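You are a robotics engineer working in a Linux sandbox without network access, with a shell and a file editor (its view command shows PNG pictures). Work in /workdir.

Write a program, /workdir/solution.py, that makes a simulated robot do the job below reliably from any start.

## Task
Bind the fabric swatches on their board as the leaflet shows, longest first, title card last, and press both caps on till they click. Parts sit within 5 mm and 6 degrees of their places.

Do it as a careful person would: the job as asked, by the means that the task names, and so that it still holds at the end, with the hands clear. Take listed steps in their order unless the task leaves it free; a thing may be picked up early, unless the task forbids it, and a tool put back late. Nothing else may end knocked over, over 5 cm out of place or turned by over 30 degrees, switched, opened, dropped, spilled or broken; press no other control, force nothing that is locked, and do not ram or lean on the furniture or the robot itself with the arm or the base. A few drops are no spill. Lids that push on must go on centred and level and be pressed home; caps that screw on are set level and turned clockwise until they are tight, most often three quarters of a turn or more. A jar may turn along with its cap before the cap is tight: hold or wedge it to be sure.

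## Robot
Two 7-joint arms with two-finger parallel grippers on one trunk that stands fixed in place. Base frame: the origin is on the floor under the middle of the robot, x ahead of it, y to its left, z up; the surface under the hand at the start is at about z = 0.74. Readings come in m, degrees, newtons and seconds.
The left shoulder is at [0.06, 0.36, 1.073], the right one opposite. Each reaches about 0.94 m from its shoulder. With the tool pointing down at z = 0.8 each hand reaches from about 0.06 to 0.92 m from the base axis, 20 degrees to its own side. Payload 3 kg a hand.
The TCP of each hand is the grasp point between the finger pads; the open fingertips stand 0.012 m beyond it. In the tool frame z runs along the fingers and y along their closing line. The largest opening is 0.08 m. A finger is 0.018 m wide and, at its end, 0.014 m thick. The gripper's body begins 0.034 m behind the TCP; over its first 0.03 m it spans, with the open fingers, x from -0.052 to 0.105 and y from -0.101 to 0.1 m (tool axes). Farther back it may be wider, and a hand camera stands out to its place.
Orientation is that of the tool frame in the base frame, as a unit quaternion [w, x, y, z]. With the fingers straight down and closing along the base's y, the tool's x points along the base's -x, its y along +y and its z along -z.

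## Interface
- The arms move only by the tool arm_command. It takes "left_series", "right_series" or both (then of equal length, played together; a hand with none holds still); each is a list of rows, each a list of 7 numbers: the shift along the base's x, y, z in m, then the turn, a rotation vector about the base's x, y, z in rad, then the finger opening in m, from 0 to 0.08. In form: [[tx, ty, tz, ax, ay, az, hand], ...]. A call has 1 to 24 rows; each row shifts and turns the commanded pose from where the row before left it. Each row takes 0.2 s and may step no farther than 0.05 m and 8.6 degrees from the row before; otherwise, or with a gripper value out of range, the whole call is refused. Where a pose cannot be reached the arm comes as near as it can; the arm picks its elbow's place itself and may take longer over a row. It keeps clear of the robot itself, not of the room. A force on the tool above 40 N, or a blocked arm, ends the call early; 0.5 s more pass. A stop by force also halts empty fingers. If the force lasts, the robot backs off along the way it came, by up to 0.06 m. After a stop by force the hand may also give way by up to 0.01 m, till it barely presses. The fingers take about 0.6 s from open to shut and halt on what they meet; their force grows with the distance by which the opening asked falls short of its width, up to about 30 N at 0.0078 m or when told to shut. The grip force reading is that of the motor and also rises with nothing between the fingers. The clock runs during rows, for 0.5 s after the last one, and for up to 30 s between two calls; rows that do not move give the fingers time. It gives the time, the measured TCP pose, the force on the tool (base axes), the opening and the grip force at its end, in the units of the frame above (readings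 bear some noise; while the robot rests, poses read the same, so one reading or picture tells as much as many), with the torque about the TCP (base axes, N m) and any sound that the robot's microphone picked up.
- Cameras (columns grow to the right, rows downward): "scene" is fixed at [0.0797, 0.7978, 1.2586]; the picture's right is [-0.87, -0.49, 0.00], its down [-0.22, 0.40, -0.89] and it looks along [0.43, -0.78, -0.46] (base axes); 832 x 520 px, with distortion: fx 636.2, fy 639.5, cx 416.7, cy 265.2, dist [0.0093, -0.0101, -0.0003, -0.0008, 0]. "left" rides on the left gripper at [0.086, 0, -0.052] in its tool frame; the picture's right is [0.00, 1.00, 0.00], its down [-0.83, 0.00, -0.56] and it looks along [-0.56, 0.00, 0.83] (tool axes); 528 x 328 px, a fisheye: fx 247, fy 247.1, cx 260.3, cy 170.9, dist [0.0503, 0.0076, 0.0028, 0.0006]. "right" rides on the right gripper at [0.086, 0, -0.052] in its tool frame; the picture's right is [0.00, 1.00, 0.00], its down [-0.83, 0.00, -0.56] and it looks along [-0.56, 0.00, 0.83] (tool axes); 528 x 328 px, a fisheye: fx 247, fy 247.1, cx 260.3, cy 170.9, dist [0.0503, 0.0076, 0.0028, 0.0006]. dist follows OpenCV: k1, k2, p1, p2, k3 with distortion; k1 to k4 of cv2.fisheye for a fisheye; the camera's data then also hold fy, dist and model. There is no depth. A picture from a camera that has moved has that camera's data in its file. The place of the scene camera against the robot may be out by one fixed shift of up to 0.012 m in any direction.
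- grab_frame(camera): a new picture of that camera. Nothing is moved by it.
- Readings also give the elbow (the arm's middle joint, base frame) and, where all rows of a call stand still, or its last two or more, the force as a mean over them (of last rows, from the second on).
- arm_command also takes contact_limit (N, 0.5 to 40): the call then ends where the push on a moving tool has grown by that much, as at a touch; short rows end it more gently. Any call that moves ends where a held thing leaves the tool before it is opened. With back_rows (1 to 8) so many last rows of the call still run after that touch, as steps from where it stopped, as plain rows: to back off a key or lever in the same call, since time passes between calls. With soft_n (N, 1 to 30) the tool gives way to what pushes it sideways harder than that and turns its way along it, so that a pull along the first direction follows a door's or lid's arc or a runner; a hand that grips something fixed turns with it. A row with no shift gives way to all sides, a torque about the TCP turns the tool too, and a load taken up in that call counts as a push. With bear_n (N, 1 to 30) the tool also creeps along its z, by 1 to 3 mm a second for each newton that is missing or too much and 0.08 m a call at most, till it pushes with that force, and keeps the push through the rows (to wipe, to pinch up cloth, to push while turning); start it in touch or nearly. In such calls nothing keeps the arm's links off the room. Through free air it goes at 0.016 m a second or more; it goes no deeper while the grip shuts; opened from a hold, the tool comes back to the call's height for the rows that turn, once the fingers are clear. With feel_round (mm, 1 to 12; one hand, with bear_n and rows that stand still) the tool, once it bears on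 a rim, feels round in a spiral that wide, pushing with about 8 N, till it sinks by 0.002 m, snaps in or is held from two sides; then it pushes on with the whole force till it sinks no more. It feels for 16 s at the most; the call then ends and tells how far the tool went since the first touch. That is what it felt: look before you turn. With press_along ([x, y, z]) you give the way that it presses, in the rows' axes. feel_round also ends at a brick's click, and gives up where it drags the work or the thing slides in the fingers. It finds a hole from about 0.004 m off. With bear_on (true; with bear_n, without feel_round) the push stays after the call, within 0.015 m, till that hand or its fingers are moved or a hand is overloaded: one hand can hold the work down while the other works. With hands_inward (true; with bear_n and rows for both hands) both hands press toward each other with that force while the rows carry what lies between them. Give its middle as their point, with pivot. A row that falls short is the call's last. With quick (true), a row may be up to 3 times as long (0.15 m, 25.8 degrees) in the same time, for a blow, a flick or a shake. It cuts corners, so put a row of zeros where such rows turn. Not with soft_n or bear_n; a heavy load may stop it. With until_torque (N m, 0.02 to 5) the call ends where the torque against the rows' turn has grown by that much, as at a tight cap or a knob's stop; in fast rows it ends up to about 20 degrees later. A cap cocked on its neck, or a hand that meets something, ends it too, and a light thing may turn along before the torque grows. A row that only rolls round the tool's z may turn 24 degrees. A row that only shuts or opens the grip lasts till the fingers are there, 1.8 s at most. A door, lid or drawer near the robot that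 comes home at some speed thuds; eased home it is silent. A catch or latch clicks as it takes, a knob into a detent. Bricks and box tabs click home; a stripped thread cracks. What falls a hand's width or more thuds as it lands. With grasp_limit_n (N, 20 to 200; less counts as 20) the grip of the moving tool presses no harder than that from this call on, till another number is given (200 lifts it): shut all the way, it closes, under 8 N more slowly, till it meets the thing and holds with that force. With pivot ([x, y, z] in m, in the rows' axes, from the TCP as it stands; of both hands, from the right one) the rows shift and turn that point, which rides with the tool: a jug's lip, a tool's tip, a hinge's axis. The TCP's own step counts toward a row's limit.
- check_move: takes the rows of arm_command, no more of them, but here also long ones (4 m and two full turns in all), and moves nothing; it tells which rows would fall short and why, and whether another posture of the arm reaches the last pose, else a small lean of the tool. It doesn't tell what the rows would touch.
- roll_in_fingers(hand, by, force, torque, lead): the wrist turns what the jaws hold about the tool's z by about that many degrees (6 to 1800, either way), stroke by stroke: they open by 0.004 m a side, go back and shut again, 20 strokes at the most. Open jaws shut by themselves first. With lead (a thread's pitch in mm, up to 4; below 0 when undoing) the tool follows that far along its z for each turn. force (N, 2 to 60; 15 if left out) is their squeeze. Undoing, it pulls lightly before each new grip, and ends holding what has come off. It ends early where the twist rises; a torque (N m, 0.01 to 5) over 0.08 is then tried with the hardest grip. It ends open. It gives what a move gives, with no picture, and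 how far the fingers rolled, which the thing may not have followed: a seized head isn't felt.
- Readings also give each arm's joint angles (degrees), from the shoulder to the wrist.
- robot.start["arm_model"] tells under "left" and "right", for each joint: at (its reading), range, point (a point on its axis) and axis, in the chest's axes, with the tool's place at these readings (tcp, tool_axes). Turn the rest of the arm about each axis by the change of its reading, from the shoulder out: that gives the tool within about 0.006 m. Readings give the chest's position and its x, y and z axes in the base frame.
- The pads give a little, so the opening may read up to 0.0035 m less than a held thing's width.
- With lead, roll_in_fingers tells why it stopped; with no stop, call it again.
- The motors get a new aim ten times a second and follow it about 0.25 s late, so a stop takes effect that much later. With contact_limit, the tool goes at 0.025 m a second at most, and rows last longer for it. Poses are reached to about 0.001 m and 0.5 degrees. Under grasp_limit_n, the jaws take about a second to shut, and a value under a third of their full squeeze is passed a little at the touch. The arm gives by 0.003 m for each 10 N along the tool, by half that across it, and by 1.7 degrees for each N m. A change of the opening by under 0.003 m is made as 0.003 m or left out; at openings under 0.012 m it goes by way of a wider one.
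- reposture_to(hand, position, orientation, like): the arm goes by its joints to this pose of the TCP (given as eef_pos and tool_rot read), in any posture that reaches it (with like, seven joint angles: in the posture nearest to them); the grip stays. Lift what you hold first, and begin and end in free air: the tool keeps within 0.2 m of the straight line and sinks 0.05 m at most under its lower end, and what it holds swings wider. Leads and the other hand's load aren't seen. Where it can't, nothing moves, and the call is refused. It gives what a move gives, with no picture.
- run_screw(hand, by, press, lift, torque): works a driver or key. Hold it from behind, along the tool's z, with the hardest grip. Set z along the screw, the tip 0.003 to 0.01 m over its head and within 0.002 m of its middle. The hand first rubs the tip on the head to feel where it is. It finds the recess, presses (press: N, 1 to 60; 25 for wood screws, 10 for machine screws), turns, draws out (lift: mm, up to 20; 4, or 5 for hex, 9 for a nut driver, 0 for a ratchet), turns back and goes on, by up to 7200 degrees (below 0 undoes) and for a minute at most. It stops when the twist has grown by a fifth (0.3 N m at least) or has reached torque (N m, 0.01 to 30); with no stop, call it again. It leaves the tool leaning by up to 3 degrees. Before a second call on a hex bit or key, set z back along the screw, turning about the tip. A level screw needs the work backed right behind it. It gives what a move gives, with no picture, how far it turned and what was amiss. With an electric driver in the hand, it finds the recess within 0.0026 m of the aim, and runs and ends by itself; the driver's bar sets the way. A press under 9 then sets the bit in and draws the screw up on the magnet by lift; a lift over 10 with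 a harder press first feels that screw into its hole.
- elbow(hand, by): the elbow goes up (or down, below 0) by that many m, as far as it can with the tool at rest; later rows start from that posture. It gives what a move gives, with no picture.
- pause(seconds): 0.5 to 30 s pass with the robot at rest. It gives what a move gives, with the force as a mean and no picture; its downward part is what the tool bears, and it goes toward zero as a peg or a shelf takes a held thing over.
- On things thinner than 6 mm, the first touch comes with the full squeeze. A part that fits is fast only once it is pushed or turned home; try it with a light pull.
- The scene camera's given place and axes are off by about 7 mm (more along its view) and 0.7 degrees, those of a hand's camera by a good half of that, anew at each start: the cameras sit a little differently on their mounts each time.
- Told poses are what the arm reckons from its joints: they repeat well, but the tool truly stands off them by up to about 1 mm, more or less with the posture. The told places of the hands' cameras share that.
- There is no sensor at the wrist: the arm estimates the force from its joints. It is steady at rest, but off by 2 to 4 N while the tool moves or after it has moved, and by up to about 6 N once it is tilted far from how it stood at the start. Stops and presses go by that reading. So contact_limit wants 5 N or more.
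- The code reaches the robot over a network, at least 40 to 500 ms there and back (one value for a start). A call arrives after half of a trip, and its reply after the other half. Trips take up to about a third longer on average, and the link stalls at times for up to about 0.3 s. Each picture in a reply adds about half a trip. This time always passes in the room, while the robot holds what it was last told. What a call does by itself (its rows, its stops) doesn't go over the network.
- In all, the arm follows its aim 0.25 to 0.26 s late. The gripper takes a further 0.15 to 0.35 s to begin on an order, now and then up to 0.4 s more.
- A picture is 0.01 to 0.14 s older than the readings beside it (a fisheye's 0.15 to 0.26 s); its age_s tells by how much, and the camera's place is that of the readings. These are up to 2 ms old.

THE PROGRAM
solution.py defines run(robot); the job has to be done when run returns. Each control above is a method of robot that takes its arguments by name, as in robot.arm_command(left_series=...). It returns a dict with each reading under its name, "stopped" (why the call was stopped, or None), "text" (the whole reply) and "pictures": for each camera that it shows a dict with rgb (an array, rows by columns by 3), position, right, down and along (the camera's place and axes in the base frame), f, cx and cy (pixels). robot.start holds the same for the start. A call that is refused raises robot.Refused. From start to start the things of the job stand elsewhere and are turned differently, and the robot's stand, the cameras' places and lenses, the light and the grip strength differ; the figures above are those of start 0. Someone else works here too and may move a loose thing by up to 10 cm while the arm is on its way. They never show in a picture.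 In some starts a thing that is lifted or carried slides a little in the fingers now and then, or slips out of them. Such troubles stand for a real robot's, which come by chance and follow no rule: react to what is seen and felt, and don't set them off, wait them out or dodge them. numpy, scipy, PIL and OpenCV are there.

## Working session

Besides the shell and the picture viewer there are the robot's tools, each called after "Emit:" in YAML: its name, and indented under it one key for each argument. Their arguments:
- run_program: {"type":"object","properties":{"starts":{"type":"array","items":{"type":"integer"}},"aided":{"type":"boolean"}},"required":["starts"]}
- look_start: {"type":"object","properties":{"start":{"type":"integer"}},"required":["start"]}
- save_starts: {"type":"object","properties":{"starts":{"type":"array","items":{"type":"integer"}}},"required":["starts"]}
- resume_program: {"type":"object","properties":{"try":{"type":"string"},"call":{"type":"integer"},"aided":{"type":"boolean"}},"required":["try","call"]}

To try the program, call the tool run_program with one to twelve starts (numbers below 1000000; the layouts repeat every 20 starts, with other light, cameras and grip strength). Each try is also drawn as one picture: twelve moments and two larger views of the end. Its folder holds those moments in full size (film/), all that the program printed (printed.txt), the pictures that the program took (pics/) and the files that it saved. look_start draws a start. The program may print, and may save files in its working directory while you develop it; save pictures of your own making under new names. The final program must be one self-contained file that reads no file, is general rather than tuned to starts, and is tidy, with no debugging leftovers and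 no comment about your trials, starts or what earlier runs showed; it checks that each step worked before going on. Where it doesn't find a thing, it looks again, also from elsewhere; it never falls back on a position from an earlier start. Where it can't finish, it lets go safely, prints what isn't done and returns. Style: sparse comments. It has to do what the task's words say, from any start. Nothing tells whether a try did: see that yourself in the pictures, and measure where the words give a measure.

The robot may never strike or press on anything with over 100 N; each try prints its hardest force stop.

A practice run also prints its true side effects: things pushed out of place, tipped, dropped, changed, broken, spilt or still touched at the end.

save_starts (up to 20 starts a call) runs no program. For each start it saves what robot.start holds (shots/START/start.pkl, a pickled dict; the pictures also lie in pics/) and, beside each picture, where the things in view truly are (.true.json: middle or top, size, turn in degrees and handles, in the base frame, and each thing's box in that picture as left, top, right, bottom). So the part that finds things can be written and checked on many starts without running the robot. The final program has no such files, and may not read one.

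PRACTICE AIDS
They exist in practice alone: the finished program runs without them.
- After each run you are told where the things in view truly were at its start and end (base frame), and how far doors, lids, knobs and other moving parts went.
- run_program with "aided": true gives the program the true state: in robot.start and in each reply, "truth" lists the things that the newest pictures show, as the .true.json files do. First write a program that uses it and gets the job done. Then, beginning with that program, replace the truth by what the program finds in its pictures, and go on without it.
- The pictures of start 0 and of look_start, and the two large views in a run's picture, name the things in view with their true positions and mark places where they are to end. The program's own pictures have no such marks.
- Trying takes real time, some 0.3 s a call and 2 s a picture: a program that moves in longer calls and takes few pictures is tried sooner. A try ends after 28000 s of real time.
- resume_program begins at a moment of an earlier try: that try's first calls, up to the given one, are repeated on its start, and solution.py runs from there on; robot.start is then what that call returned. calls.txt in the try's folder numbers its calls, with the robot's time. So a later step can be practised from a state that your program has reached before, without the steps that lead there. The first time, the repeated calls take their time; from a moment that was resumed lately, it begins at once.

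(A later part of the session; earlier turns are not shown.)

Emit:
run_program:
  starts: [130,131,132,133,134,135,136,137,138,139]

```text
start 130: the program ran to its end; ended at 435 s after 290 calls; force stops 0; side effects: none; picture: runs/041_start130/film.png
truly, at the start (base frame, m): swatch board middle [0.688, -0.037, 0.771], turned -98.0 degrees; fabric swatch middle [0.702, -0.224, 0.753], turned -93.0 degrees; fabric swatch middle [0.755, 0.237, 0.753], turned -96.0 degrees; fabric swatch middle [0.737, 0.064, 0.753], turned -96.0 degrees; fabric swatch middle [0.692, -0.397, 0.753], turned -93.0 degrees; fabric swatch middle [0.764, 0.324, 0.753], turned -96.0 degrees; fabric swatch middle [0.707, -0.137, 0.753], turned -93.0 degrees; fabric swatch middle [0.746, 0.151, 0.753], turned -96.0 degrees; title card middle [0.697, -0.311, 0.753], turned -93.0 degrees; brass cap middle [0.544, 0.028, 0.748], turned -126.0 degrees; brass cap middle [0.474, -0.083, 0.748], turned 64.0 degrees; card rest middle [0.7, -0.267, 0.745], turned -93.0 degrees; card rest middle [0.751, 0.194, 0.745], turned -96.0 degrees
truly, at the end (base frame, m): swatch board middle [0.689, -0.042, 0.771], turned -99.0 degrees; fabric swatch middle [0.686, -0.042, 0.754], turned -99.0 degrees; fabric swatch middle [0.694, -0.042, 0.759], turned -99.0 degrees; fabric swatch middle [0.701, -0.043, 0.764], turned -99.0 degrees; fabric swatch middle [0.707, -0.046, 0.769], turned -98.0 degrees; fabric swatch middle [0.716, -0.046, 0.774], turned -99.0 degrees; fabric swatch middle [0.723, -0.047, 0.779], turned -99.0 degrees; fabric swatch middle [0.73, -0.049, 0.784], turned -99.0 degrees; title card middle [0.737, -0.05, 0.789], turned -99.0 degrees; brass cap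 middle [0.759, -0.037, 0.8], turned -121.0 degrees; brass cap middle [0.754, -0.068, 0.8], turned 97.0 degrees; card rest middle [0.7, -0.267, 0.745], turned -93.0 degrees; card rest middle [0.751, 0.194, 0.745], turned -96.0 degrees; folded bib middle [0.55, -0.83, 0.748], turned 3.0 degrees
Done: all cards are bound and both caps are on.

start 131: the program ran to its end; ended at 409 s after 287 calls; force stops 0; side effects: none; picture: runs/041_start131/film.png
truly, at the start (base frame, m): swatch board middle [0.637, 0.1, 0.771], turned -58.0 degrees; fabric swatch middle [0.715, -0.138, 0.753], turned -101.0 degrees; fabric swatch middle [0.599, 0.421, 0.753], turned -81.0 degrees; fabric swatch middle [0.628, 0.249, 0.753], turned -81.0 degrees; fabric swatch middle [0.681, -0.308, 0.753], turned -101.0 degrees; fabric swatch middle [0.585, 0.507, 0.753], turned -81.0 degrees; fabric swatch middle [0.732, -0.052, 0.753], turned -101.0 degrees; fabric swatch middle [0.614, 0.335, 0.753], turned -81.0 degrees; title card middle [0.698, -0.223, 0.753], turned -101.0 degrees; brass cap middle [0.467, 0.18, 0.748], turned 75.0 degrees; brass cap middle [0.48, 0.027, 0.748], turned -17.0 degrees; card rest middle [0.606, 0.378, 0.745], turned -81.0 degrees; card rest middle [0.707, -0.18, 0.745], turned -101.0 degrees; swatch leaflet middle [0.937, 0.146, 0.873], turned -87.0 degrees
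truly, at the end (base frame, m): swatch board middle [0.637, 0.101, 0.771], turned -58.0 degrees; fabric swatch middle [0.634, 0.099, 0.754], turned -57.0 degrees; fabric swatch middle [0.64, 0.103, 0.759], turned -57.0 degrees; fabric swatch middle [0.647, 0.108, 0.764], turned -57.0 degrees; fabric swatch middle [0.653, 0.112, 0.769], turned -57.0 degrees; fabric swatch middle [0.659, 0.115, 0.774], turned -58.0 degrees; fabric swatch middle [0.665, 0.119, 0.779], turned -57.0 degrees; fabric swatch middle [0.672, 0.123, 0.784], turned -57.0 degrees; title card middle [0.678, 0.127, 0.789], turned -57.0 degrees; brass cap middle [0.685, 0.151, 0.8], turned 46.0 degrees; brass cap middle [0.703, 0.124, 0.8], turned -26.0 degrees; card rest middle [0.606, 0.378, 0.745], turned -81.0 degrees; mitten pack middle [0.64, -0.68, 0.748], turned -4.0 degrees; folded bib middle [0.5, -0.68, 0.748], turned 3.0 degrees; card rest middle [0.707, -0.18, 0.745], turned -101.0 degrees; teal mailer left inner wall middle [0.538, -0.786, 0.741], turned to 0.0 degrees (shut 90.0, open 0.0)
truly, parts that move: teal mailer left inner wall turns from 90 (shut) to 0 (open) degrees: 0 at the start, 0 to 0 on the way, 0 at the end
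Done: all cards are bound and both caps are on.

start 132: the program ran to its end; ended at 480 s after 320 calls; force stops 0; side effects: none; picture: runs/041_start132/film.png
truly, at the start (base frame, m): swatch board middle [0.738, 0.052, 0.771], turned 85.0 degrees; fabric swatch middle [0.724, -0.131, 0.753], turned -90.0 degrees; fabric swatch middle [0.703, 0.33, 0.753], turned -101.0 degrees; fabric swatch middle [0.669, 0.159, 0.753], turned -101.0 degrees; fabric swatch middle [0.724, -0.305, 0.753], turned -90.0 degrees; fabric swatch middle [0.72, 0.415, 0.753], turned -101.0 degrees; fabric swatch middle [0.724, -0.044, 0.753], turned -90.0 degrees; fabric swatch middle [0.686, 0.244, 0.753], turned -101.0 degrees; title card middle [0.724, -0.218, 0.753], turned -90.0 degrees; brass cap middle [0.52, 0.287, 0.748], turned 109.0 degrees; brass cap middle [0.606, -0.048, 0.748], turned -140.0 degrees; card rest middle [0.695, 0.287, 0.745], turned -101.0 degrees; card rest middle [0.724, -0.175, 0.745], turned -90.0 degrees
truly, at the end (base frame, m): swatch board middle [0.74, 0.058, 0.771], turned 82.0 degrees; fabric swatch middle [0.743, 0.056, 0.754], turned 81.0 degrees; fabric swatch middle [0.736, 0.058, 0.759], turned 82.0 degrees; fabric swatch middle [0.728, 0.061, 0.764], turned 83.0 degrees; fabric swatch middle [0.721, 0.06, 0.769], turned 82.0 degrees; fabric swatch middle [0.714, 0.063, 0.774], turned 84.0 degrees; fabric swatch middle [0.706, 0.062, 0.779], turned 81.0 degrees; fabric swatch middle [0.699, 0.064, 0.784], turned 82.0 degrees; title card middle [0.692, 0.065, 0.789], turned 82.0 degrees; brass cap middle [0.675, 0.083, 0.8], turned 125.0 degrees; brass cap middle [0.671, 0.052, 0.8], turned -117.0 degrees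; card rest middle [0.695, 0.287, 0.745], turned -101.0 degrees; mitten pack middle [0.64, -0.73, 0.748], turned -4.0 degrees; folded bib middle [0.5, -0.73, 0.748], turned 3.0 degrees; card rest middle [0.724, -0.174, 0.745], turned -90.0 degrees; teal mailer left inner wall middle [0.538, -0.836, 0.741], turned to 0.0 degrees (shut 90.0, open 0.0)
truly, parts that move: teal mailer left inner wall turns from 90 (shut) to 0 (open) degrees: 0 at the start, 0 to 0 on the way, 0 at the end
Done: all cards are bound and both caps are on.

start 133: the program ran to its end; ended at 505 s after 330 calls; force stops 0; side effects: none; picture: runs/041_start133/film.png
truly, at the start (base frame, m): swatch board middle [0.499, 0.04, 0.771], turned -89.0 degrees; fabric swatch middle [0.7, -0.135, 0.753], turned -72.0 degrees; fabric swatch middle [0.745, 0.269, 0.753], turned -94.0 degrees; fabric swatch middle [0.731, 0.095, 0.753], turned -94.0 degrees; fabric swatch middle [0.755, -0.3, 0.753], turned -72.0 degrees; fabric swatch middle [0.752, 0.356, 0.753], turned -94.0 degrees; fabric swatch middle [0.672, -0.052, 0.753], turned -72.0 degrees; fabric swatch middle [0.738, 0.182, 0.753], turned -94.0 degrees; title card middle [0.727, -0.217, 0.753], turned -72.0 degrees; brass cap middle [0.611, 0.222, 0.748], turned -157.0 degrees; brass cap middle [0.517, -0.141, 0.748], turned 136.0 degrees; card rest middle [0.742, 0.225, 0.745], turned -94.0 degrees; card rest middle [0.713, -0.176, 0.745], turned -72.0 degrees
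truly, at the end (base frame, m): swatch board middle [0.502, 0.039, 0.771], turned -89.0 degrees; fabric swatch middle [0.499, 0.039, 0.754], turned -89.0 degrees; fabric swatch middle [0.507, 0.039, 0.759], turned -90.0 degrees; fabric swatch middle [0.513, 0.039, 0.764], turned -89.0 degrees; fabric swatch middle [0.521, 0.041, 0.769], turned -90.0 degrees; fabric swatch middle [0.529, 0.04, 0.774], turned -89.0 degrees; fabric swatch middle [0.536, 0.04, 0.779], turned -89.0 degrees; fabric swatch middle [0.544, 0.039, 0.784], turned -89.0 degrees; title card middle [0.551, 0.04, 0.789], turned -89.0 degrees; brass cap middle [0.57, 0.024, 0.8], turned 140.0 degrees; brass cap middle [0.569, 0.056, 0.8], turned 166.0 degrees; card rest middle [0.742, 0.226, 0.745], turned -94.0 degrees; card rest middle [0.713, -0.176, 0.745], turned -72.0 degrees; folded bib middle [0.55, -0.78, 0.748], turned 3.0 degrees; mitten pack middle [0.69, -0.78, 0.748], turned -4.0 degrees
Done: all cards are bound and both caps are on.

start 134: the program ran to its end; ended at 474 s after 295 calls; force stops 0; side effects: none; picture: runs/041_start134/film.png
truly, at the start (base frame, m): swatch board middle [0.591, 0.006, 0.771], turned -74.0 degrees; fabric swatch middle [0.675, -0.202, 0.753], turned -90.0 degrees; fabric swatch middle [0.675, 0.309, 0.753], turned -90.0 degrees; fabric swatch middle [0.676, 0.135, 0.753], turned -90.0 degrees; fabric swatch middle [0.675, -0.376, 0.753], turned -90.0 degrees; fabric swatch middle [0.675, 0.396, 0.753], turned -90.0 degrees; fabric swatch middle [0.675, -0.115, 0.753], turned -90.0 degrees; fabric swatch middle [0.676, 0.222, 0.753], turned -90.0 degrees; title card middle [0.675, -0.289, 0.753], turned -90.0 degrees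; brass cap middle [0.557, 0.192, 0.748], turned -175.0 degrees; brass cap middle [0.495, -0.421, 0.748], turned -3.0 degrees; card rest middle [0.675, -0.246, 0.745], turned -90.0 degrees
truly, at the end (base frame, m): swatch board middle [0.592, 0.005, 0.771], turned -75.0 degrees; fabric swatch middle [0.588, 0.004, 0.754], turned -75.0 degrees; fabric swatch middle [0.595, 0.006, 0.759], turned -74.0 degrees; fabric swatch middle [0.603, 0.008, 0.764], turned -74.0 degrees; fabric swatch middle [0.61, 0.011, 0.769], turned -75.0 degrees; fabric swatch middle [0.617, 0.012, 0.774], turned -75.0 degrees; fabric swatch middle [0.624, 0.014, 0.779], turned -75.0 degrees; fabric swatch middle [0.632, 0.017, 0.784], turned -75.0 degrees; title card middle [0.639, 0.018, 0.789], turned -75.0 degrees; brass cap middle [0.652, 0.038, 0.8], turned 143.0 degrees; brass cap middle [0.661, 0.008, 0.8], turned 39.0 degrees; card rest middle [0.675, 0.266, 0.745], turned -90.0 degrees; card rest middle [0.675, -0.246, 0.745], turned -90.0 degrees; mitten pack middle [0.64, -0.78, 0.748], turned -4.0 degrees; folded bib middle [0.5, -0.78, 0.748], turned 3.0 degrees
Done: all cards are bound and both caps are on.

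start 135: the program ran to its end; ended at 446 s after 290 calls; force stops 0; side effects: none; picture: runs/041_start135/film.png
truly, at the start (base frame, m): swatch board middle [0.694, 0.103, 0.771], turned 95.0 degrees; fabric swatch middle [0.611, -0.097, 0.753], turned -77.0 degrees; fabric swatch middle [0.802, 0.391, 0.753], turned -87.0 degrees; fabric swatch middle [0.81, 0.217, 0.753], turned -87.0 degrees; fabric swatch middle [0.65, -0.267, 0.753], turned -77.0 degrees; fabric swatch middle [0.799, 0.478, 0.753], turned -87.0 degrees; fabric swatch middle [0.592, -0.012, 0.753], turned -77.0 degrees; fabric swatch middle [0.806, 0.304, 0.753], turned -87.0 degrees; title card middle [0.631, -0.182, 0.753], turned -77.0 degrees; brass cap middle [0.536, 0.116, 0.748], turned 67.0 degrees; brass cap middle [0.554, 0.161, 0.748], turned 65.0 degrees; card rest middle [0.621, -0.139, 0.745], turned -77.0 degrees; card rest middle [0.804, 0.348, 0.745], turned -87.0 degrees; swatch leaflet middle [1.014, 0.162, 0.873], turned -91.0 degrees
truly, at the end (base frame, m): swatch board middle [0.694, 0.104, 0.771], turned 95.0 degrees; fabric swatch middle [0.698, 0.104, 0.754], turned 95.0 degrees; fabric swatch middle [0.691, 0.104, 0.759], turned 95.0 degrees; fabric swatch middle [0.683, 0.102, 0.764], turned 94.0 degrees; fabric swatch middle [0.676, 0.102, 0.769], turned 95.0 degrees; fabric swatch middle [0.668, 0.101, 0.774], turned 95.0 degrees; fabric swatch middle [0.66, 0.101, 0.779], turned 95.0 degrees; fabric swatch middle [0.653, 0.1, 0.784], turned 95.0 degrees; title card middle [0.646, 0.099, 0.789], turned 95.0 degrees; brass cap middle [0.626, 0.114, 0.8], turned 100.0 degrees; brass cap middle [0.629, 0.082, 0.8], turned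 29.0 degrees; folded bib middle [0.55, -0.68, 0.748], turned 3.0 degrees; card rest middle [0.804, 0.348, 0.745], turned -87.0 degrees; mitten pack middle [0.69, -0.68, 0.748], turned -4.0 degrees; card rest middle [0.621, -0.139, 0.745], turned -77.0 degrees; teal mailer left inner wall middle [0.588, -0.786, 0.741], turned to 0.0 degrees (shut 90.0, open 0.0)
truly, parts that move: teal mailer left inner wall turns from 90 (shut) to 0 (open) degrees: 0 at the start, 0 to 0 on the way, 0 at the end
Done: all cards are bound and both caps are on.

start 136: the program ran to its end; ended at 444 s after 288 calls; force stops 0; side effects: none; picture: runs/041_start136/film.png
truly, at the start (base frame, m): swatch board middle [0.715, 0.007, 0.771], turned -90.0 degrees; fabric swatch middle [0.606, -0.2, 0.753], turned -81.0 degrees; fabric swatch middle [0.596, 0.276, 0.753], turned -71.0 degrees; fabric swatch middle [0.652, 0.112, 0.753], turned -71.0 degrees; fabric swatch middle [0.633, -0.371, 0.753], turned -81.0 degrees; fabric swatch middle [0.568, 0.359, 0.753], turned -71.0 degrees; fabric swatch middle [0.592, -0.114, 0.753], turned -81.0 degrees; fabric swatch middle [0.624, 0.194, 0.753], turned -71.0 degrees; title card middle [0.62, -0.285, 0.753], turned -81.0 degrees; brass cap middle [0.56, -0.04, 0.748], turned 34.0 degrees; brass cap middle [0.772, -0.108, 0.748], turned 118.0 degrees; card rest middle [0.613, -0.243, 0.745], turned -81.0 degrees; card rest middle [0.61, 0.235, 0.745], turned -71.0 degrees
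truly, at the end (base frame, m): swatch board middle [0.717, 0.005, 0.771], turned -90.0 degrees; fabric swatch middle [0.714, 0.005, 0.754], turned -90.0 degrees; fabric swatch middle [0.721, 0.005, 0.759], turned -89.0 degrees; fabric swatch middle [0.729, 0.005, 0.764], turned -89.0 degrees; fabric swatch middle [0.736, 0.006, 0.769], turned -90.0 degrees; fabric swatch middle [0.744, 0.005, 0.774], turned -89.0 degrees; fabric swatch middle [0.751, 0.005, 0.779], turned -90.0 degrees; fabric swatch middle [0.759, 0.006, 0.784], turned -89.0 degrees; title card middle [0.766, 0.006, 0.789], turned -89.0 degrees; brass cap middle [0.785, -0.01, 0.8], turned 7.0 degrees; brass cap middle [0.785, 0.022, 0.8], turned 121.0 degrees; card rest middle [0.613, -0.243, 0.745], turned -81.0 degrees; card rest middle [0.61, 0.235, 0.745], turned -71.0 degrees; folded bib middle [0.55, -0.78, 0.748], turned 3.0 degrees; mitten pack middle [0.69, -0.78, 0.748], turned -4.0 degrees
Done: all cards are bound and both caps are on.

start 137: the program ran to its end; ended at 460 s after 296 calls; force stops 0; side effects: none; picture: runs/041_start137/film.png
truly, at the start (base frame, m): swatch board middle [0.661, -0.006, 0.771], turned -86.0 degrees; fabric swatch middle [0.623, -0.217, 0.753], turned -75.0 degrees; fabric swatch middle [0.681, 0.306, 0.753], turned -94.0 degrees; fabric swatch middle [0.669, 0.132, 0.753], turned -94.0 degrees; fabric swatch middle [0.667, -0.385, 0.753], turned -75.0 degrees; fabric swatch middle [0.687, 0.392, 0.753], turned -94.0 degrees; fabric swatch middle [0.601, -0.132, 0.753], turned -75.0 degrees; fabric swatch middle [0.675, 0.219, 0.753], turned -94.0 degrees; title card middle [0.645, -0.301, 0.753], turned -75.0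 degrees; brass cap middle [0.56, 0.331, 0.748], turned -123.0 degrees; brass cap middle [0.525, -0.009, 0.748], turned -14.0 degrees; card rest middle [0.678, 0.262, 0.745], turned -94.0 degrees; card rest middle [0.634, -0.259, 0.745], turned -75.0 degrees; swatch leaflet middle [0.884, -0.031, 0.873], turned -93.0 degrees
truly, at the end (base frame, m): swatch board middle [0.664, -0.006, 0.771], turned -86.0 degrees; fabric swatch middle [0.661, -0.007, 0.754], turned -86.0 degrees; fabric swatch middle [0.668, -0.006, 0.759], turned -86.0 degrees; fabric swatch middle [0.676, -0.006, 0.764], turned -86.0 degrees; fabric swatch middle [0.683, -0.005, 0.769], turned -86.0 degrees; fabric swatch middle [0.691, -0.004, 0.774], turned -86.0 degrees; fabric swatch middle [0.698, -0.004, 0.779], turned -86.0 degrees; fabric swatch middle [0.706, -0.004, 0.784], turned -86.0 degrees; title card middle [0.713, -0.003, 0.789], turned -86.0 degrees; brass cap middle [0.733, -0.018, 0.8], turned -113.0 degrees; brass cap middle [0.731, 0.014, 0.8], turned 17.0 degrees; card rest middle [0.634, -0.259, 0.745], turned -75.0 degrees; card rest middle [0.678, 0.262, 0.745], turned -94.0 degrees; mitten pack middle [0.59, -0.78, 0.748], turned -4.0 degrees; folded bib middle [0.45, -0.78, 0.748], turned 3.0 degrees
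Done: all cards are bound and both caps are on.

start 138: the program ran to its end; ended at 428 s after 282 calls; force stops 0; side effects: none; picture: runs/041_start138/film.png
truly, at the start (base frame, m): swatch board middle [0.693, -0.036, 0.771], turned -69.0 degrees; fabric swatch middle [0.72, -0.241, 0.753], turned -101.0 degrees; fabric swatch middle [0.664, 0.276, 0.753], turned -87.0 degrees; fabric swatch middle [0.673, 0.102, 0.753], turned -87.0 degrees; fabric swatch middle [0.687, -0.412, 0.753], turned -101.0 degrees; fabric swatch middle [0.659, 0.363, 0.753], turned -87.0 degrees; fabric swatch middle [0.737, -0.156, 0.753], turned -101.0 degrees; fabric swatch middle [0.668, 0.189, 0.753], turned -87.0 degrees; title card middle [0.704, -0.327, 0.753], turned -101.0 degrees; brass cap middle [0.52, -0.151, 0.748], turned -152.0 degrees; brass cap middle [0.514, -0.075, 0.748], turned 16.0 degrees; card rest middle [0.712, -0.284, 0.745], turned -101.0 degrees; card rest middle [0.666, 0.232, 0.745], turned -87.0 degrees
truly, at the end (base frame, m): swatch board middle [0.694, -0.036, 0.771], turned -69.0 degrees; fabric swatch middle [0.69, -0.037, 0.754], turned -69.0 degrees; fabric swatch middle [0.697, -0.035, 0.759], turned -69.0 degrees; fabric swatch middle [0.705, -0.033, 0.764], turned -69.0 degrees; fabric swatch middle [0.712, -0.028, 0.769], turned -70.0 degrees; fabric swatch middle [0.719, -0.027, 0.774], turned -70.0 degrees; fabric swatch middle [0.726, -0.024, 0.779], turned -69.0 degrees; fabric swatch middle [0.733, -0.022, 0.784], turned -68.0 degrees; title card middle [0.74, -0.018, 0.789], turned -70.0 degrees; brass cap middle [0.762, -0.027, 0.8], turned -157.0 degrees; brass cap middle [0.751, 0.003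, 0.8], turned 4.0 degrees; card rest middle [0.712, -0.284, 0.745], turned -101.0 degrees; card rest middle [0.666, 0.232, 0.745], turned -87.0 degrees; mitten pack middle [0.64, -0.78, 0.748], turned -4.0 degrees; folded bib middle [0.5, -0.78, 0.748], turned 3.0 degrees
Done: all cards are bound and both caps are on.

start 139: the program ran to its end; ended at 532 s after 284 calls; force stops 0; side effects: none; picture: runs/041_start139/film.png
truly, at the start (base frame, m): swatch board middle [0.665, 0.14, 0.771], turned -99.0 degrees; fabric swatch middle [0.73, -0.114, 0.753], turned -77.0 degrees; fabric swatch middle [0.677, 0.416, 0.753], turned -89.0 degrees; fabric swatch middle [0.679, 0.242, 0.753], turned -89.0 degrees; fabric swatch middle [0.77, -0.284, 0.753], turned -77.0 degrees; fabric swatch middle [0.676, 0.503, 0.753], turned -89.0 degrees; fabric swatch middle [0.71, -0.03, 0.753], turned -77.0 degrees; fabric swatch middle [0.678, 0.329, 0.753], turned -89.0 degrees; title card middle [0.75, -0.199, 0.753], turned -77.0 degrees; brass cap middle [0.819, 0.089, 0.748], turned 36.0 degrees; brass cap middle [0.543, -0.013, 0.748], turned 119.0 degrees; card rest middle [0.678, 0.372, 0.745], turned -89.0 degrees; card rest middle [0.74, -0.157, 0.745], turned -77.0 degrees
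truly, at the end (base frame, m): swatch board middle [0.665, 0.141, 0.771], turned -99.0 degrees; fabric swatch middle [0.662, 0.141, 0.754], turned -98.0 degrees; fabric swatch middle [0.669, 0.141, 0.759], turned -98.0 degrees; fabric swatch middle [0.676, 0.138, 0.764], turned -98.0 degrees; fabric swatch middle [0.684, 0.138, 0.769], turned -98.0 degrees; fabric swatch middle [0.691, 0.137, 0.774], turned -98.0 degrees; fabric swatch middle [0.699, 0.136, 0.779], turned -99.0 degrees; fabric swatch middle [0.706, 0.135, 0.784], turned -99.0 degrees; title card middle [0.714, 0.133, 0.789], turned -99.0 degrees; brass cap middle [0.734, 0.146, 0.8], turned -135.0 degrees; brass cap middle [0.73, 0.115, 0.8], turned 158.0 degrees; card rest middle [0.678, 0.372, 0.745], turned -89.0 degrees; folded bib middle [0.6, -0.68, 0.748], turned 3.0 degrees; mitten pack middle [0.74, -0.68, 0.748], turned -4.0 degrees; card rest middle [0.74, -0.157, 0.745], turned -77.0 degrees; teal mailer left inner wall middle [0.638, -0.786, 0.741], turned to 0.0 degrees (shut 90.0, open 0.0)
truly, parts that move: teal mailer left inner wall turns from 90 (shut) to 0 (open) degrees: 0 at the start, 0 to 0 on the way, 0 at the end
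Done: all cards are bound and both caps are on.
```

View /workdir/runs/041_start133/film.png

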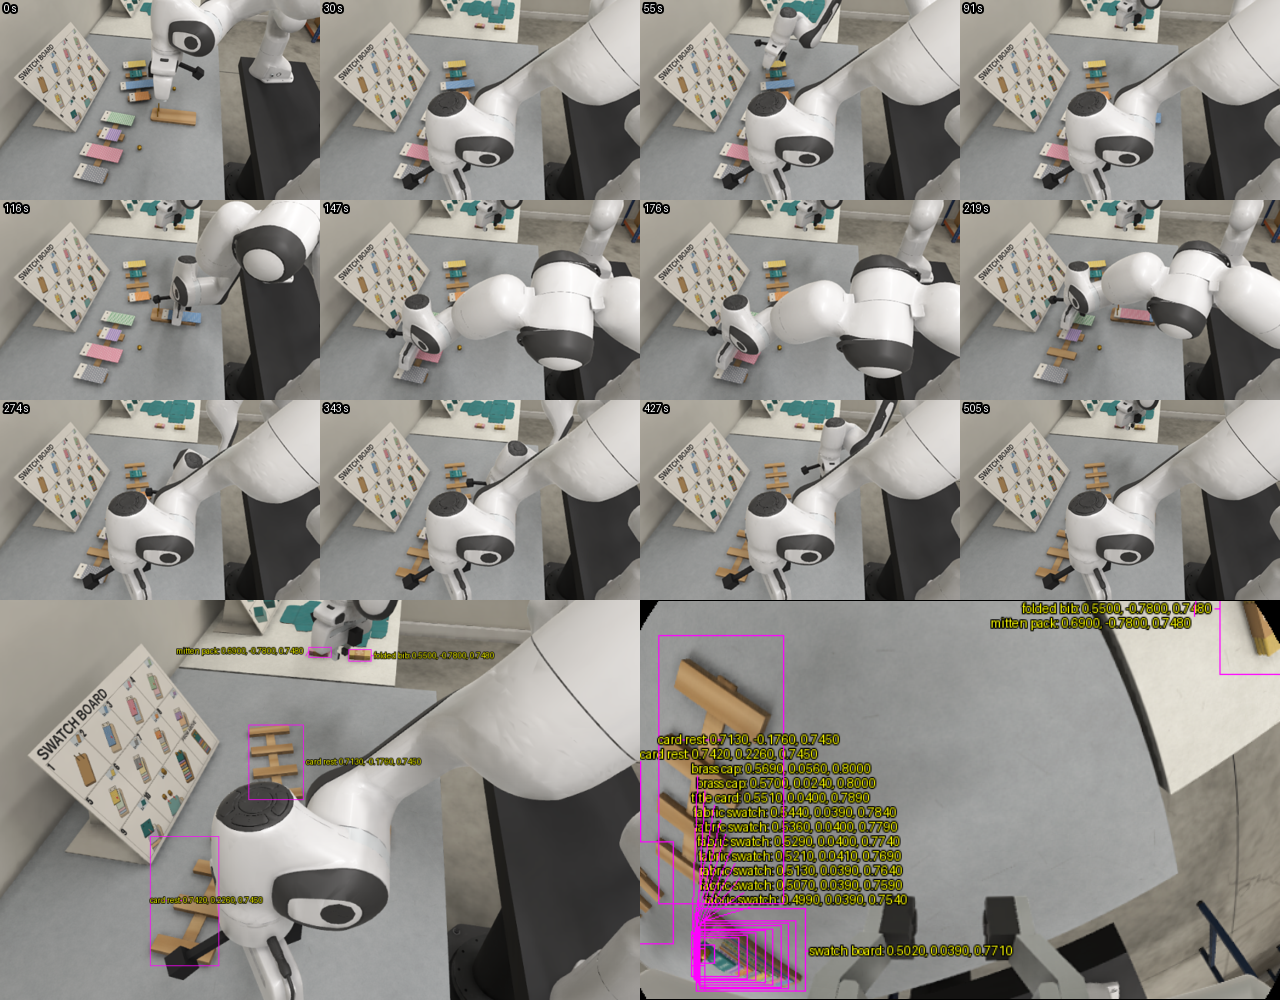

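Emit:
run_program:
  starts: [140,141,142,143,144,145,146,147,148,149]

```text
start 140: the program ran to its end; ended at 580 s after 334 calls; force stops 0; side effects: none; picture: runs/042_start140/film.png
truly, at the start (base frame, m): swatch board middle [0.463, -0.126, 0.771], turned 93.0 degrees; fabric swatch middle [0.673, -0.177, 0.753], turned -84.0 degrees; fabric swatch middle [0.514, 0.301, 0.753], turned -72.0 degrees; fabric swatch middle [0.568, 0.135, 0.753], turned -72.0 degrees; fabric swatch middle [0.69, -0.35, 0.753], turned -84.0 degrees; fabric swatch middle [0.487, 0.383, 0.753], turned -72.0 degrees; fabric swatch middle [0.664, -0.09, 0.753], turned -84.0 degrees; fabric swatch middle [0.541, 0.218, 0.753], turned -72.0 degrees; title card middle [0.682, -0.263, 0.753], turned -84.0 degrees; brass cap middle [0.696, 0.055, 0.748], turned -76.0 degrees; brass cap middle [0.69, 0.004, 0.748], turned -61.0 degrees; card rest middle [0.528, 0.259, 0.745], turned -72.0 degrees; card rest middle [0.677, -0.22, 0.745], turned -84.0 degrees; swatch leaflet middle [0.869, 0.092, 0.873], turned -91.0 degrees
truly, at the end (base frame, m): swatch board middle [0.461, -0.129, 0.771], turned 94.0 degrees; fabric swatch middle [0.465, -0.129, 0.754], turned 94.0 degrees; fabric swatch middle [0.457, -0.129, 0.759], turned 94.0 degrees; fabric swatch middle [0.45, -0.13, 0.764], turned 94.0 degrees; fabric swatch middle [0.442, -0.13, 0.769], turned 94.0 degrees; fabric swatch middle [0.435, -0.131, 0.774], turned 95.0 degrees; fabric swatch middle [0.427, -0.131, 0.779], turned 94.0 degrees; fabric swatch middle [0.42, -0.131, 0.784], turned 94.0 degrees; title card middle [0.413, -0.132, 0.789], turned 94.0 degrees; brass cap middle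 [0.393, -0.118, 0.8], turned -141.0 degrees; brass cap middle [0.395, -0.15, 0.8], turned -89.0 degrees; card rest middle [0.528, 0.259, 0.745], turned -72.0 degrees; card rest middle [0.677, -0.22, 0.745], turned -84.0 degrees; mitten pack middle [0.59, -0.78, 0.748], turned -4.0 degrees; folded bib middle [0.45, -0.78, 0.748], turned 3.0 degrees
Done: all cards are bound and both caps are on.

start 141: the program ran to its end; ended at 429 s after 282 calls; force stops 0; side effects: none; picture: runs/042_start141/film.png
truly, at the start (base frame, m): swatch board middle [0.678, 0.0, 0.771], turned -90.0 degrees; fabric swatch middle [0.58, -0.214, 0.753], turned -79.0 degrees; fabric swatch middle [0.591, 0.302, 0.753], turned -102.0 degrees; fabric swatch middle [0.554, 0.132, 0.753], turned -102.0 degrees; fabric swatch middle [0.614, -0.384, 0.753], turned -79.0 degrees; fabric swatch middle [0.609, 0.387, 0.753], turned -102.0 degrees; fabric swatch middle [0.563, -0.128, 0.753], turned -79.0 degrees; fabric swatch middle [0.572, 0.217, 0.753], turned -102.0 degrees; title card middle [0.597, -0.299, 0.753], turned -79.0 degrees; brass cap middle [0.514, -0.043, 0.748], turned -96.0 degrees; brass cap middle [0.537, -0.001, 0.748], turned -144.0 degrees; card rest middle [0.582, 0.26, 0.745], turned -102.0 degrees; card rest middle [0.589, -0.256, 0.745], turned -79.0 degrees; swatch leaflet middle [0.925, -0.029, 0.873], turned -81.0 degrees
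truly, at the end (base frame, m): swatch board middle [0.681, 0.001, 0.771], turned -90.0 degrees; fabric swatch middle [0.677, 0.001, 0.754], turned -90.0 degrees; fabric swatch middle [0.685, 0.001, 0.759], turned -90.0 degrees; fabric swatch middle [0.692, 0.001, 0.764], turned -90.0 degrees; fabric swatch middle [0.699, 0.002, 0.769], turned -90.0 degrees; fabric swatch middle [0.707, 0.001, 0.774], turned -90.0 degrees; fabric swatch middle [0.714, 0.001, 0.779], turned -90.0 degrees; fabric swatch middle [0.722, 0.002, 0.784], turned -90.0 degrees; title card middle [0.729, 0.001, 0.789], turned -90.0 degrees; brass cap middle [0.748, -0.015, 0.8], turned -142.0 degrees; brass cap middle [0.748, 0.017, 0.8], turned -118.0 degrees; card rest middle [0.582, 0.26, 0.745], turned -102.0 degrees; card rest middle [0.589, -0.256, 0.745], turned -79.0 degrees; mitten pack middle [0.64, -0.78, 0.748], turned -4.0 degrees; folded bib middle [0.5, -0.78, 0.748], turned 3.0 degrees
Done: all cards are bound and both caps are on.

start 142: the program ran to its end; ended at 488 s after 294 calls; force stops 0; side effects: none; picture: runs/042_start142/film.png
truly, at the start (base frame, m): swatch board middle [0.631, 0.067, 0.771], turned -88.0 degrees; fabric swatch middle [0.658, -0.126, 0.753], turned -90.0 degrees; fabric swatch middle [0.535, 0.415, 0.753], turned -101.0 degrees; fabric swatch middle [0.502, 0.245, 0.753], turned -101.0 degrees; fabric swatch middle [0.657, -0.3, 0.753], turned -90.0 degrees; fabric swatch middle [0.552, 0.501, 0.753], turned -101.0 degrees; fabric swatch middle [0.659, -0.039, 0.753], turned -90.0 degrees; fabric swatch middle [0.519, 0.33, 0.753], turned -101.0 degrees; title card middle [0.658, -0.213, 0.753], turned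 -90.0 degrees; brass cap middle [0.502, 0.096, 0.748], turned -57.0 degrees; brass cap middle [0.471, -0.175, 0.748], turned -2.0 degrees; card rest middle [0.658, -0.17, 0.745], turned -90.0 degrees; card rest middle [0.527, 0.373, 0.745], turned -101.0 degrees; swatch leaflet middle [0.905, 0.212, 0.873], turned -87.0 degrees; mitten pack middle [0.59, -0.68, 0.748], turned -4.0 degrees; folded bib middle [0.45, -0.68, 0.748], turned 3.0 degrees
truly, at the end (base frame, m): swatch board middle [0.633, 0.066, 0.771], turned -88.0 degrees; fabric swatch middle [0.63, 0.066, 0.754], turned -89.0 degrees; fabric swatch middle [0.637, 0.066, 0.759], turned -89.0 degrees; fabric swatch middle [0.645, 0.066, 0.764], turned -89.0 degrees; fabric swatch middle [0.652, 0.066, 0.769], turned -89.0 degrees; fabric swatch middle [0.659, 0.066, 0.774], turned -89.0 degrees; fabric swatch middle [0.667, 0.067, 0.779], turned -89.0 degrees; fabric swatch middle [0.674, 0.066, 0.784], turned -88.0 degrees; title card middle [0.683, 0.067, 0.789], turned -88.0 degrees; brass cap middle [0.7, 0.083, 0.8], turned -31.0 degrees; brass cap middle [0.701, 0.051, 0.8], turned 70.0 degrees; card rest middle [0.527, 0.373, 0.745], turned -101.0 degrees; mitten pack middle [0.59, -0.68, 0.748], turned -4.0 degrees; folded bib middle [0.45, -0.68, 0.748], turned 3.0 degrees; card rest middle [0.658, -0.17, 0.745], turned -90.0 degrees; teal mailer left inner wall middle [0.488, -0.786, 0.741], turned to 0.0 degrees (shut 90.0, open 0.0)
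truly, parts that move: teal mailer left inner wall turns from 90 (shut) to 0 (open) degrees: 0 at the start, 0 to 0 on the way, 0 at the end
Done: all cards are bound and both caps are on.

start 143: the program ran to its end; ended at 476 s after 294 calls; force stops 0; side effects: none; picture: runs/042_start143/film.png
truly, at the start (base frame, m): swatch board middle [0.624, -0.007, 0.771], turned -76.0 degrees; fabric swatch middle [0.636, -0.214, 0.753], turned -89.0 degrees; fabric swatch middle [0.605, 0.275, 0.753], turned -96.0 degrees; fabric swatch middle [0.586, 0.102, 0.753], turned -96.0 degrees; fabric swatch middle [0.64, -0.388, 0.753], turned -89.0 degrees; fabric swatch middle [0.614, 0.362, 0.753], turned -96.0 degrees; fabric swatch middle [0.634, -0.127, 0.753], turned -89.0 degrees; fabric swatch middle [0.595, 0.189, 0.753], turned -96.0 degrees; title card middle [0.638, -0.301, 0.753], turned -89.0 degrees; brass cap middle [0.436, 0.235, 0.748], turned -121.0 degrees; brass cap middle [0.494, -0.279, 0.748], turned 31.0 degrees; card rest middle [0.6, 0.232, 0.745], turned -96.0 degrees; card rest middle [0.637, -0.257, 0.745], turned -89.0 degrees; swatch leaflet middle [0.861, -0.111, 0.873], turned -96.0 degrees
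truly, at the end (base frame, m): swatch board middle [0.625, -0.007, 0.771], turned -76.0 degrees; fabric swatch middle [0.621, -0.007, 0.754], turned -76.0 degrees; fabric swatch middle [0.629, -0.005, 0.759], turned -76.0 degrees; fabric swatch middle [0.636, -0.003, 0.764], turned -76.0 degrees; fabric swatch middle [0.643, -0.002, 0.769], turned -76.0 degrees; fabric swatch middle [0.65, -0.001, 0.774], turned -76.0 degrees; fabric swatch middle [0.658, 0.001, 0.779], turned -76.0 degrees; fabric swatch middle [0.665, 0.003, 0.784], turned -76.0 degrees; title card middle [0.673, 0.005, 0.789], turned -76.0 degrees; brass cap middle [0.686, 0.025, 0.8], turned 131.0 degrees; brass cap middle [0.694, -0.006, 0.8], turned 35.0 degrees; card rest middle [0.637, -0.257, 0.745], turned -89.0 degrees; card rest middle [0.6, 0.232, 0.745], turned -96.0 degrees; mitten pack middle [0.59, -0.78, 0.748], turned -4.0 degrees; folded bib middle [0.45, -0.78, 0.748], turned 3.0 degrees; swatch leaflet middle [0.861, -0.111, 0.873], turned -96.0 degrees
Done: all cards are bound and both caps are on.

start 144: the program ran to its end; ended at 425 s after 305 calls; force stops 0; side effects: none; picture: runs/042_start144/film.png
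truly, at the start (base frame, m): swatch board middle [0.615, 0.049, 0.771], turned -87.0 degrees; fabric swatch middle [0.721, -0.126, 0.753], turned -91.0 degrees; fabric swatch middle [0.705, 0.37, 0.753], turned -84.0 degrees; fabric swatch middle [0.721, 0.197, 0.753], turned -84.0 degrees; fabric swatch middle [0.719, -0.3, 0.753], turned -91.0 degrees; fabric swatch middle [0.696, 0.457, 0.753], turned -84.0 degrees; fabric swatch middle [0.722, -0.039, 0.753], turned -91.0 degrees; fabric swatch middle [0.713, 0.283, 0.753], turned -84.0 degrees; title card middle [0.72, -0.213, 0.753], turned -91.0 degrees; brass cap middle [0.528, -0.079, 0.748], turned 5.0 degrees; brass cap middle [0.476, -0.036, 0.748], turned -89.0 degrees; card rest middle [0.721, -0.17, 0.745], turned -91.0 degrees; card rest middle [0.709, 0.327, 0.745], turned -84.0 degrees
truly, at the end (base frame, m): swatch board middle [0.616, 0.05, 0.771], turned -86.0 degrees; fabric swatch middle [0.613, 0.048, 0.754], turned -85.0 degrees; fabric swatch middle [0.621, 0.051, 0.759], turned -86.0 degrees; fabric swatch middle [0.628, 0.051, 0.764], turned -86.0 degrees; fabric swatch middle [0.635, 0.051, 0.769], turned -86.0 degrees; fabric swatch middle [0.642, 0.051, 0.774], turned -86.0 degrees; fabric swatch middle [0.65, 0.052, 0.779], turned -86.0 degrees; fabric swatch middle [0.658, 0.054, 0.784], turned -87.0 degrees; title card middle [0.665, 0.053, 0.789], turned -87.0 degrees; brass cap middle [0.683, 0.07, 0.8], turned 32.0 degrees; brass cap middle [0.685, 0.038, 0.8], turned -60.0 degrees; card rest middle [0.709, 0.327, 0.745], turned -84.0 degrees; folded bib middle [0.55, -0.68, 0.748], turned 3.0 degrees; mitten pack middle [0.69, -0.68, 0.748], turned -4.0 degrees; card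 rest middle [0.721, -0.17, 0.745], turned -91.0 degrees; teal mailer left inner wall middle [0.588, -0.786, 0.741], turned to 0.0 degrees (shut 90.0, open 0.0)
truly, parts that move: teal mailer left inner wall turns from 90 (shut) to 0 (open) degrees: 0 at the start, 0 to 0 on the way, 0 at the end
Done: all cards are bound and both caps are on.

start 145: the program ran to its end; ended at 400 s after 294 calls; force stops 0; side effects: none; picture: runs/042_start145/film.png
truly, at the start (base frame, m): swatch board middle [0.657, 0.012, 0.771], turned -91.0 degrees; fabric swatch middle [0.657, -0.194, 0.753], turned -85.0 degrees; fabric swatch middle [0.699, 0.298, 0.753], turned -91.0 degrees; fabric swatch middle [0.694, 0.124, 0.753], turned -91.0 degrees; fabric swatch middle [0.674, -0.367, 0.753], turned -85.0 degrees; fabric swatch middle [0.701, 0.385, 0.753], turned -91.0 degrees; fabric swatch middle [0.649, -0.108, 0.753], turned -85.0 degrees; fabric swatch middle [0.697, 0.211, 0.753], turned -91.0 degrees; title card middle [0.665, -0.281, 0.753], turned -85.0 degrees; brass cap middle [0.562, 0.249, 0.748], turned -3.0 degrees; brass cap middle [0.504, -0.073, 0.748], turned -156.0 degrees; card rest middle [0.698, 0.255, 0.745], turned -91.0 degrees; card rest middle [0.661, -0.237, 0.745], turned -85.0 degrees
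truly, at the end (base frame, m): swatch board middle [0.659, 0.011, 0.771], turned -91.0 degrees; fabric swatch middle [0.656, 0.011, 0.754], turned -91.0 degrees; fabric swatch middle [0.663, 0.012, 0.759], turned -91.0 degrees; fabric swatch middle [0.671, 0.012, 0.764], turned -91.0 degrees; fabric swatch middle [0.678, 0.011, 0.769], turned -91.0 degrees; fabric swatch middle [0.686, 0.011, 0.774], turned -91.0 degrees; fabric swatch middle [0.693, 0.011, 0.779], turned -91.0 degrees; fabric swatch middle [0.701, 0.011, 0.784], turned -91.0 degrees; title card middle [0.707, 0.011, 0.789], turned -91.0 degrees; brass cap middle [0.726, -0.005, 0.8], turned -61.0 degrees; brass cap middle [0.727, 0.027, 0.8], turned -128.0 degrees; card rest middle [0.661, -0.237, 0.745], turned -85.0 degrees; card rest middle [0.698, 0.255, 0.745], turned -91.0 degrees; mitten pack middle [0.64, -0.78, 0.748], turned -4.0 degrees; folded bib middle [0.5, -0.78, 0.748], turned 3.0 degrees
Done: all cards are bound and both caps are on.

start 146: the program ran to its end; ended at 579 s after 325 calls; force stops 0; side effects: none; picture: runs/042_start146/film.png
truly, at the start (base frame, m): swatch board middle [0.598, 0.021, 0.771], turned -82.0 degrees; fabric swatch middle [0.601, -0.223, 0.753], turned -81.0 degrees; fabric swatch middle [0.645, 0.295, 0.753], turned -93.0 degrees; fabric swatch middle [0.636, 0.121, 0.753], turned -93.0 degrees; fabric swatch middle [0.629, -0.395, 0.753], turned -81.0 degrees; fabric swatch middle [0.65, 0.382, 0.753], turned -93.0 degrees; fabric swatch middle [0.587, -0.137, 0.753], turned -81.0 degrees; fabric swatch middle [0.641, 0.208, 0.753], turned -93.0 degrees; title card middle [0.615, -0.309, 0.753], turned -81.0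 degrees; brass cap middle [0.475, -0.059, 0.748], turned -105.0 degrees; brass cap middle [0.46, 0.12, 0.748], turned -145.0 degrees; card rest middle [0.643, 0.252, 0.745], turned -93.0 degrees; card rest middle [0.608, -0.266, 0.745], turned -81.0 degrees; swatch leaflet middle [0.843, 0.098, 0.873], turned -89.0 degrees
truly, at the end (base frame, m): swatch board middle [0.601, 0.023, 0.771], turned -80.0 degrees; fabric swatch middle [0.597, 0.023, 0.754], turned -81.0 degrees; fabric swatch middle [0.605, 0.024, 0.759], turned -81.0 degrees; fabric swatch middle [0.613, 0.023, 0.764], turned -79.0 degrees; fabric swatch middle [0.62, 0.026, 0.769], turned -81.0 degrees; fabric swatch middle [0.628, 0.028, 0.774], turned -80.0 degrees; fabric swatch middle [0.635, 0.028, 0.779], turned -80.0 degrees; fabric swatch middle [0.642, 0.03, 0.784], turned -80.0 degrees; title card middle [0.65, 0.031, 0.789], turned -81.0 degrees; brass cap middle [0.665, 0.05, 0.8], turned -129.0 degrees; brass cap middle [0.67, 0.018, 0.8], turned -175.0 degrees; card rest middle [0.608, -0.266, 0.745], turned -81.0 degrees; card rest middle [0.643, 0.252, 0.745], turned -93.0 degrees; mitten pack middle [0.59, -0.78, 0.748], turned -4.0 degrees; folded bib middle [0.45, -0.78, 0.748], turned 3.0 degrees; swatch leaflet middle [0.843, 0.098, 0.873], turned -89.0 degrees
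Done: all cards are bound and both caps are on.

start 147: the program ran to its end; ended at 429 s after 275 calls; force stops 0; side effects: none; picture: runs/042_start147/film.png
truly, at the start (base frame, m): swatch board middle [0.625, 0.07, 0.771], turned -93.0 degrees; fabric swatch middle [0.656, -0.175, 0.753], turned -80.0 degrees; fabric swatch middle [0.644, 0.35, 0.753], turned -103.0 degrees; fabric swatch middle [0.603, 0.181, 0.753], turned -103.0 degrees; fabric swatch middle [0.686, -0.346, 0.753], turned -80.0 degrees; fabric swatch middle [0.664, 0.435, 0.753], turned -103.0 degrees; fabric swatch middle [0.641, -0.089, 0.753], turned -80.0 degrees; fabric swatch middle [0.624, 0.266, 0.753], turned -103.0 degrees; title card middle [0.671, -0.26, 0.753], turned -80.0 degrees; brass cap middle [0.42, -0.003, 0.748], turned -173.0 degrees; brass cap middle [0.611, 0.001, 0.748], turned 155.0 degrees; card rest middle [0.634, 0.308, 0.745], turned -103.0 degrees; card rest middle [0.663, -0.218, 0.745], turned -80.0 degrees; swatch leaflet middle [0.88, 0.083, 0.873], turned -96.0 degrees
truly, at the end (base frame, m): swatch board middle [0.628, 0.076, 0.771], turned -91.0 degrees; fabric swatch middle [0.624, 0.077, 0.754], turned -91.0 degrees; fabric swatch middle [0.632, 0.078, 0.759], turned -92.0 degrees; fabric swatch middle [0.64, 0.076, 0.764], turned -91.0 degrees; fabric swatch middle [0.647, 0.076, 0.769], turned -91.0 degrees; fabric swatch middle [0.654, 0.076, 0.774], turned -91.0 degrees; fabric swatch middle [0.662, 0.077, 0.779], turned -93.0 degrees; fabric swatch middle [0.669, 0.075, 0.784], turned -90.0 degrees; title card middle [0.677, 0.076, 0.789], turned -91.0 degrees; brass cap middle [0.695, 0.059, 0.8],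 turned -140.0 degrees; brass cap middle [0.696, 0.091, 0.8], turned 160.0 degrees; card rest middle [0.634, 0.308, 0.745], turned -103.0 degrees; card rest middle [0.663, -0.218, 0.745], turned -80.0 degrees; mitten pack middle [0.59, -0.73, 0.748], turned -4.0 degrees; folded bib middle [0.45, -0.73, 0.748], turned 3.0 degrees; teal mailer left inner wall middle [0.488, -0.836, 0.741], turned to 0.0 degrees (shut 90.0, open 0.0)
truly, parts that move: teal mailer left inner wall turns from 90 (shut) to 0 (open) degrees: 0 at the start, 0 to 0 on the way, 0 at the end
Done: all cards are bound and both caps are on.

start 148: the program ran to its end; ended at 479 s after 288 calls; force stops 0; side effects: none; picture: runs/042_start148/film.png
truly, at the start (base frame, m): swatch board middle [0.676, 0.111, 0.771], turned -97.0 degrees; fabric swatch middle [0.634, -0.122, 0.753], turned -84.0 degrees; fabric swatch middle [0.714, 0.429, 0.753], turned -74.0 degrees; fabric swatch middle [0.763, 0.262, 0.753], turned -74.0 degrees; fabric swatch middle [0.654, -0.295, 0.753], turned -84.0 degrees; fabric swatch middle [0.69, 0.512, 0.753], turned -74.0 degrees; fabric swatch middle [0.625, -0.035, 0.753], turned -84.0 degrees; fabric swatch middle [0.739, 0.345, 0.753], turned -74.0 degrees; title card middle [0.644, -0.208, 0.753], turned -84.0 degrees; brass cap middle [0.515, 0.123, 0.748], turned 83.0 degrees; brass cap middle [0.794, -0.123, 0.748], turned -140.0 degrees; card rest middle [0.639, -0.165, 0.745], turned -84.0 degrees; card rest middle [0.727, 0.387, 0.745], turned -74.0 degrees
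truly, at the end (base frame, m): swatch board middle [0.677, 0.113, 0.771], turned -96.0 degrees; fabric swatch middle [0.673, 0.113, 0.754], turned -96.0 degrees; fabric swatch middle [0.681, 0.113, 0.759], turned -96.0 degrees; fabric swatch middle [0.689, 0.112, 0.764], turned -96.0 degrees; fabric swatch middle [0.696, 0.11, 0.769], turned -96.0 degrees; fabric swatch middle [0.703, 0.109, 0.774], turned -96.0 degrees; fabric swatch middle [0.711, 0.109, 0.779], turned -96.0 degrees; fabric swatch middle [0.718, 0.108, 0.784], turned -96.0 degrees; title card middle [0.726, 0.108, 0.789], turned -96.0 degrees; brass cap middle [0.742, 0.09, 0.8], turned 119.0 degrees; brass cap middle [0.746, 0.121, 0.8], turned -106.0 degrees; card rest middle [0.727, 0.387, 0.745], turned -74.0 degrees; mitten pack middle [0.64, -0.68, 0.748], turned -4.0 degrees; folded bib middle [0.5, -0.68, 0.748], turned 3.0 degrees; card rest middle [0.639, -0.165, 0.745], turned -84.0 degrees; teal mailer left inner wall middle [0.538, -0.786, 0.741], turned to 0.0 degrees (shut 90.0, open 0.0)
truly, parts that move: teal mailer left inner wall turns from 90 (shut) to 0 (open) degrees: 0 at the start, 0 to 0 on the way, 0 at the end
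Done: all cards are bound and both caps are on.

start 149: the program ran to its end; ended at 455 s after 301 calls; force stops 0; side effects: none; picture: runs/042_start149/film.png
truly, at the start (base frame, m): swatch board middle [0.718, 0.018, 0.771], turned -91.0 degrees; fabric swatch middle [0.671, -0.168, 0.753], turned -89.0 degrees; fabric swatch middle [0.673, 0.326, 0.753], turned -74.0 degrees; fabric swatch middle [0.722, 0.159, 0.753], turned -74.0 degrees; fabric swatch middle [0.672, -0.342, 0.753], turned -89.0 degrees; fabric swatch middle [0.648, 0.41, 0.753], turned -74.0 degrees; fabric swatch middle [0.67, -0.081, 0.753], turned -89.0 degrees; fabric swatch middle [0.697, 0.243, 0.753], turned -74.0 degrees; title card middle [0.672, -0.255, 0.753], turned -89.0 degrees; brass cap middle [0.812, -0.086, 0.748], turned 92.0 degrees; brass cap middle [0.542, -0.152, 0.748], turned 167.0 degrees; card rest middle [0.671, -0.211, 0.745], turned -89.0 degrees; card rest middle [0.685, 0.285, 0.745], turned -74.0 degrees; swatch leaflet middle [0.945, 0.011, 0.873], turned -92.0 degrees
truly, at the end (base frame, m): swatch board middle [0.719, 0.02, 0.771], turned -90.0 degrees; fabric swatch middle [0.716, 0.02, 0.754], turned -90.0 degrees; fabric swatch middle [0.723, 0.021, 0.759], turned -90.0 degrees; fabric swatch middle [0.731, 0.021, 0.764], turned -91.0 degrees; fabric swatch middle [0.738, 0.021, 0.769], turned -91.0 degrees; fabric swatch middle [0.745, 0.022, 0.774], turned -92.0 degrees; fabric swatch middle [0.753, 0.021, 0.779], turned -92.0 degrees; fabric swatch middle [0.761, 0.021, 0.784], turned -92.0 degrees; title card middle [0.768, 0.019, 0.789], turned -89.0 degrees; brass cap middle [0.787, 0.036, 0.8], turned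 170.0 degrees; brass cap middle [0.786, 0.004, 0.8], turned -117.0 degrees; card rest middle [0.685, 0.285, 0.745], turned -74.0 degrees; card rest middle [0.671, -0.211, 0.745], turned -89.0 degrees; folded bib middle [0.55, -0.78, 0.748], turned 3.0 degrees; mitten pack middle [0.69, -0.78, 0.748], turned -4.0 degrees
Done: all cards are bound and both caps are on.
```

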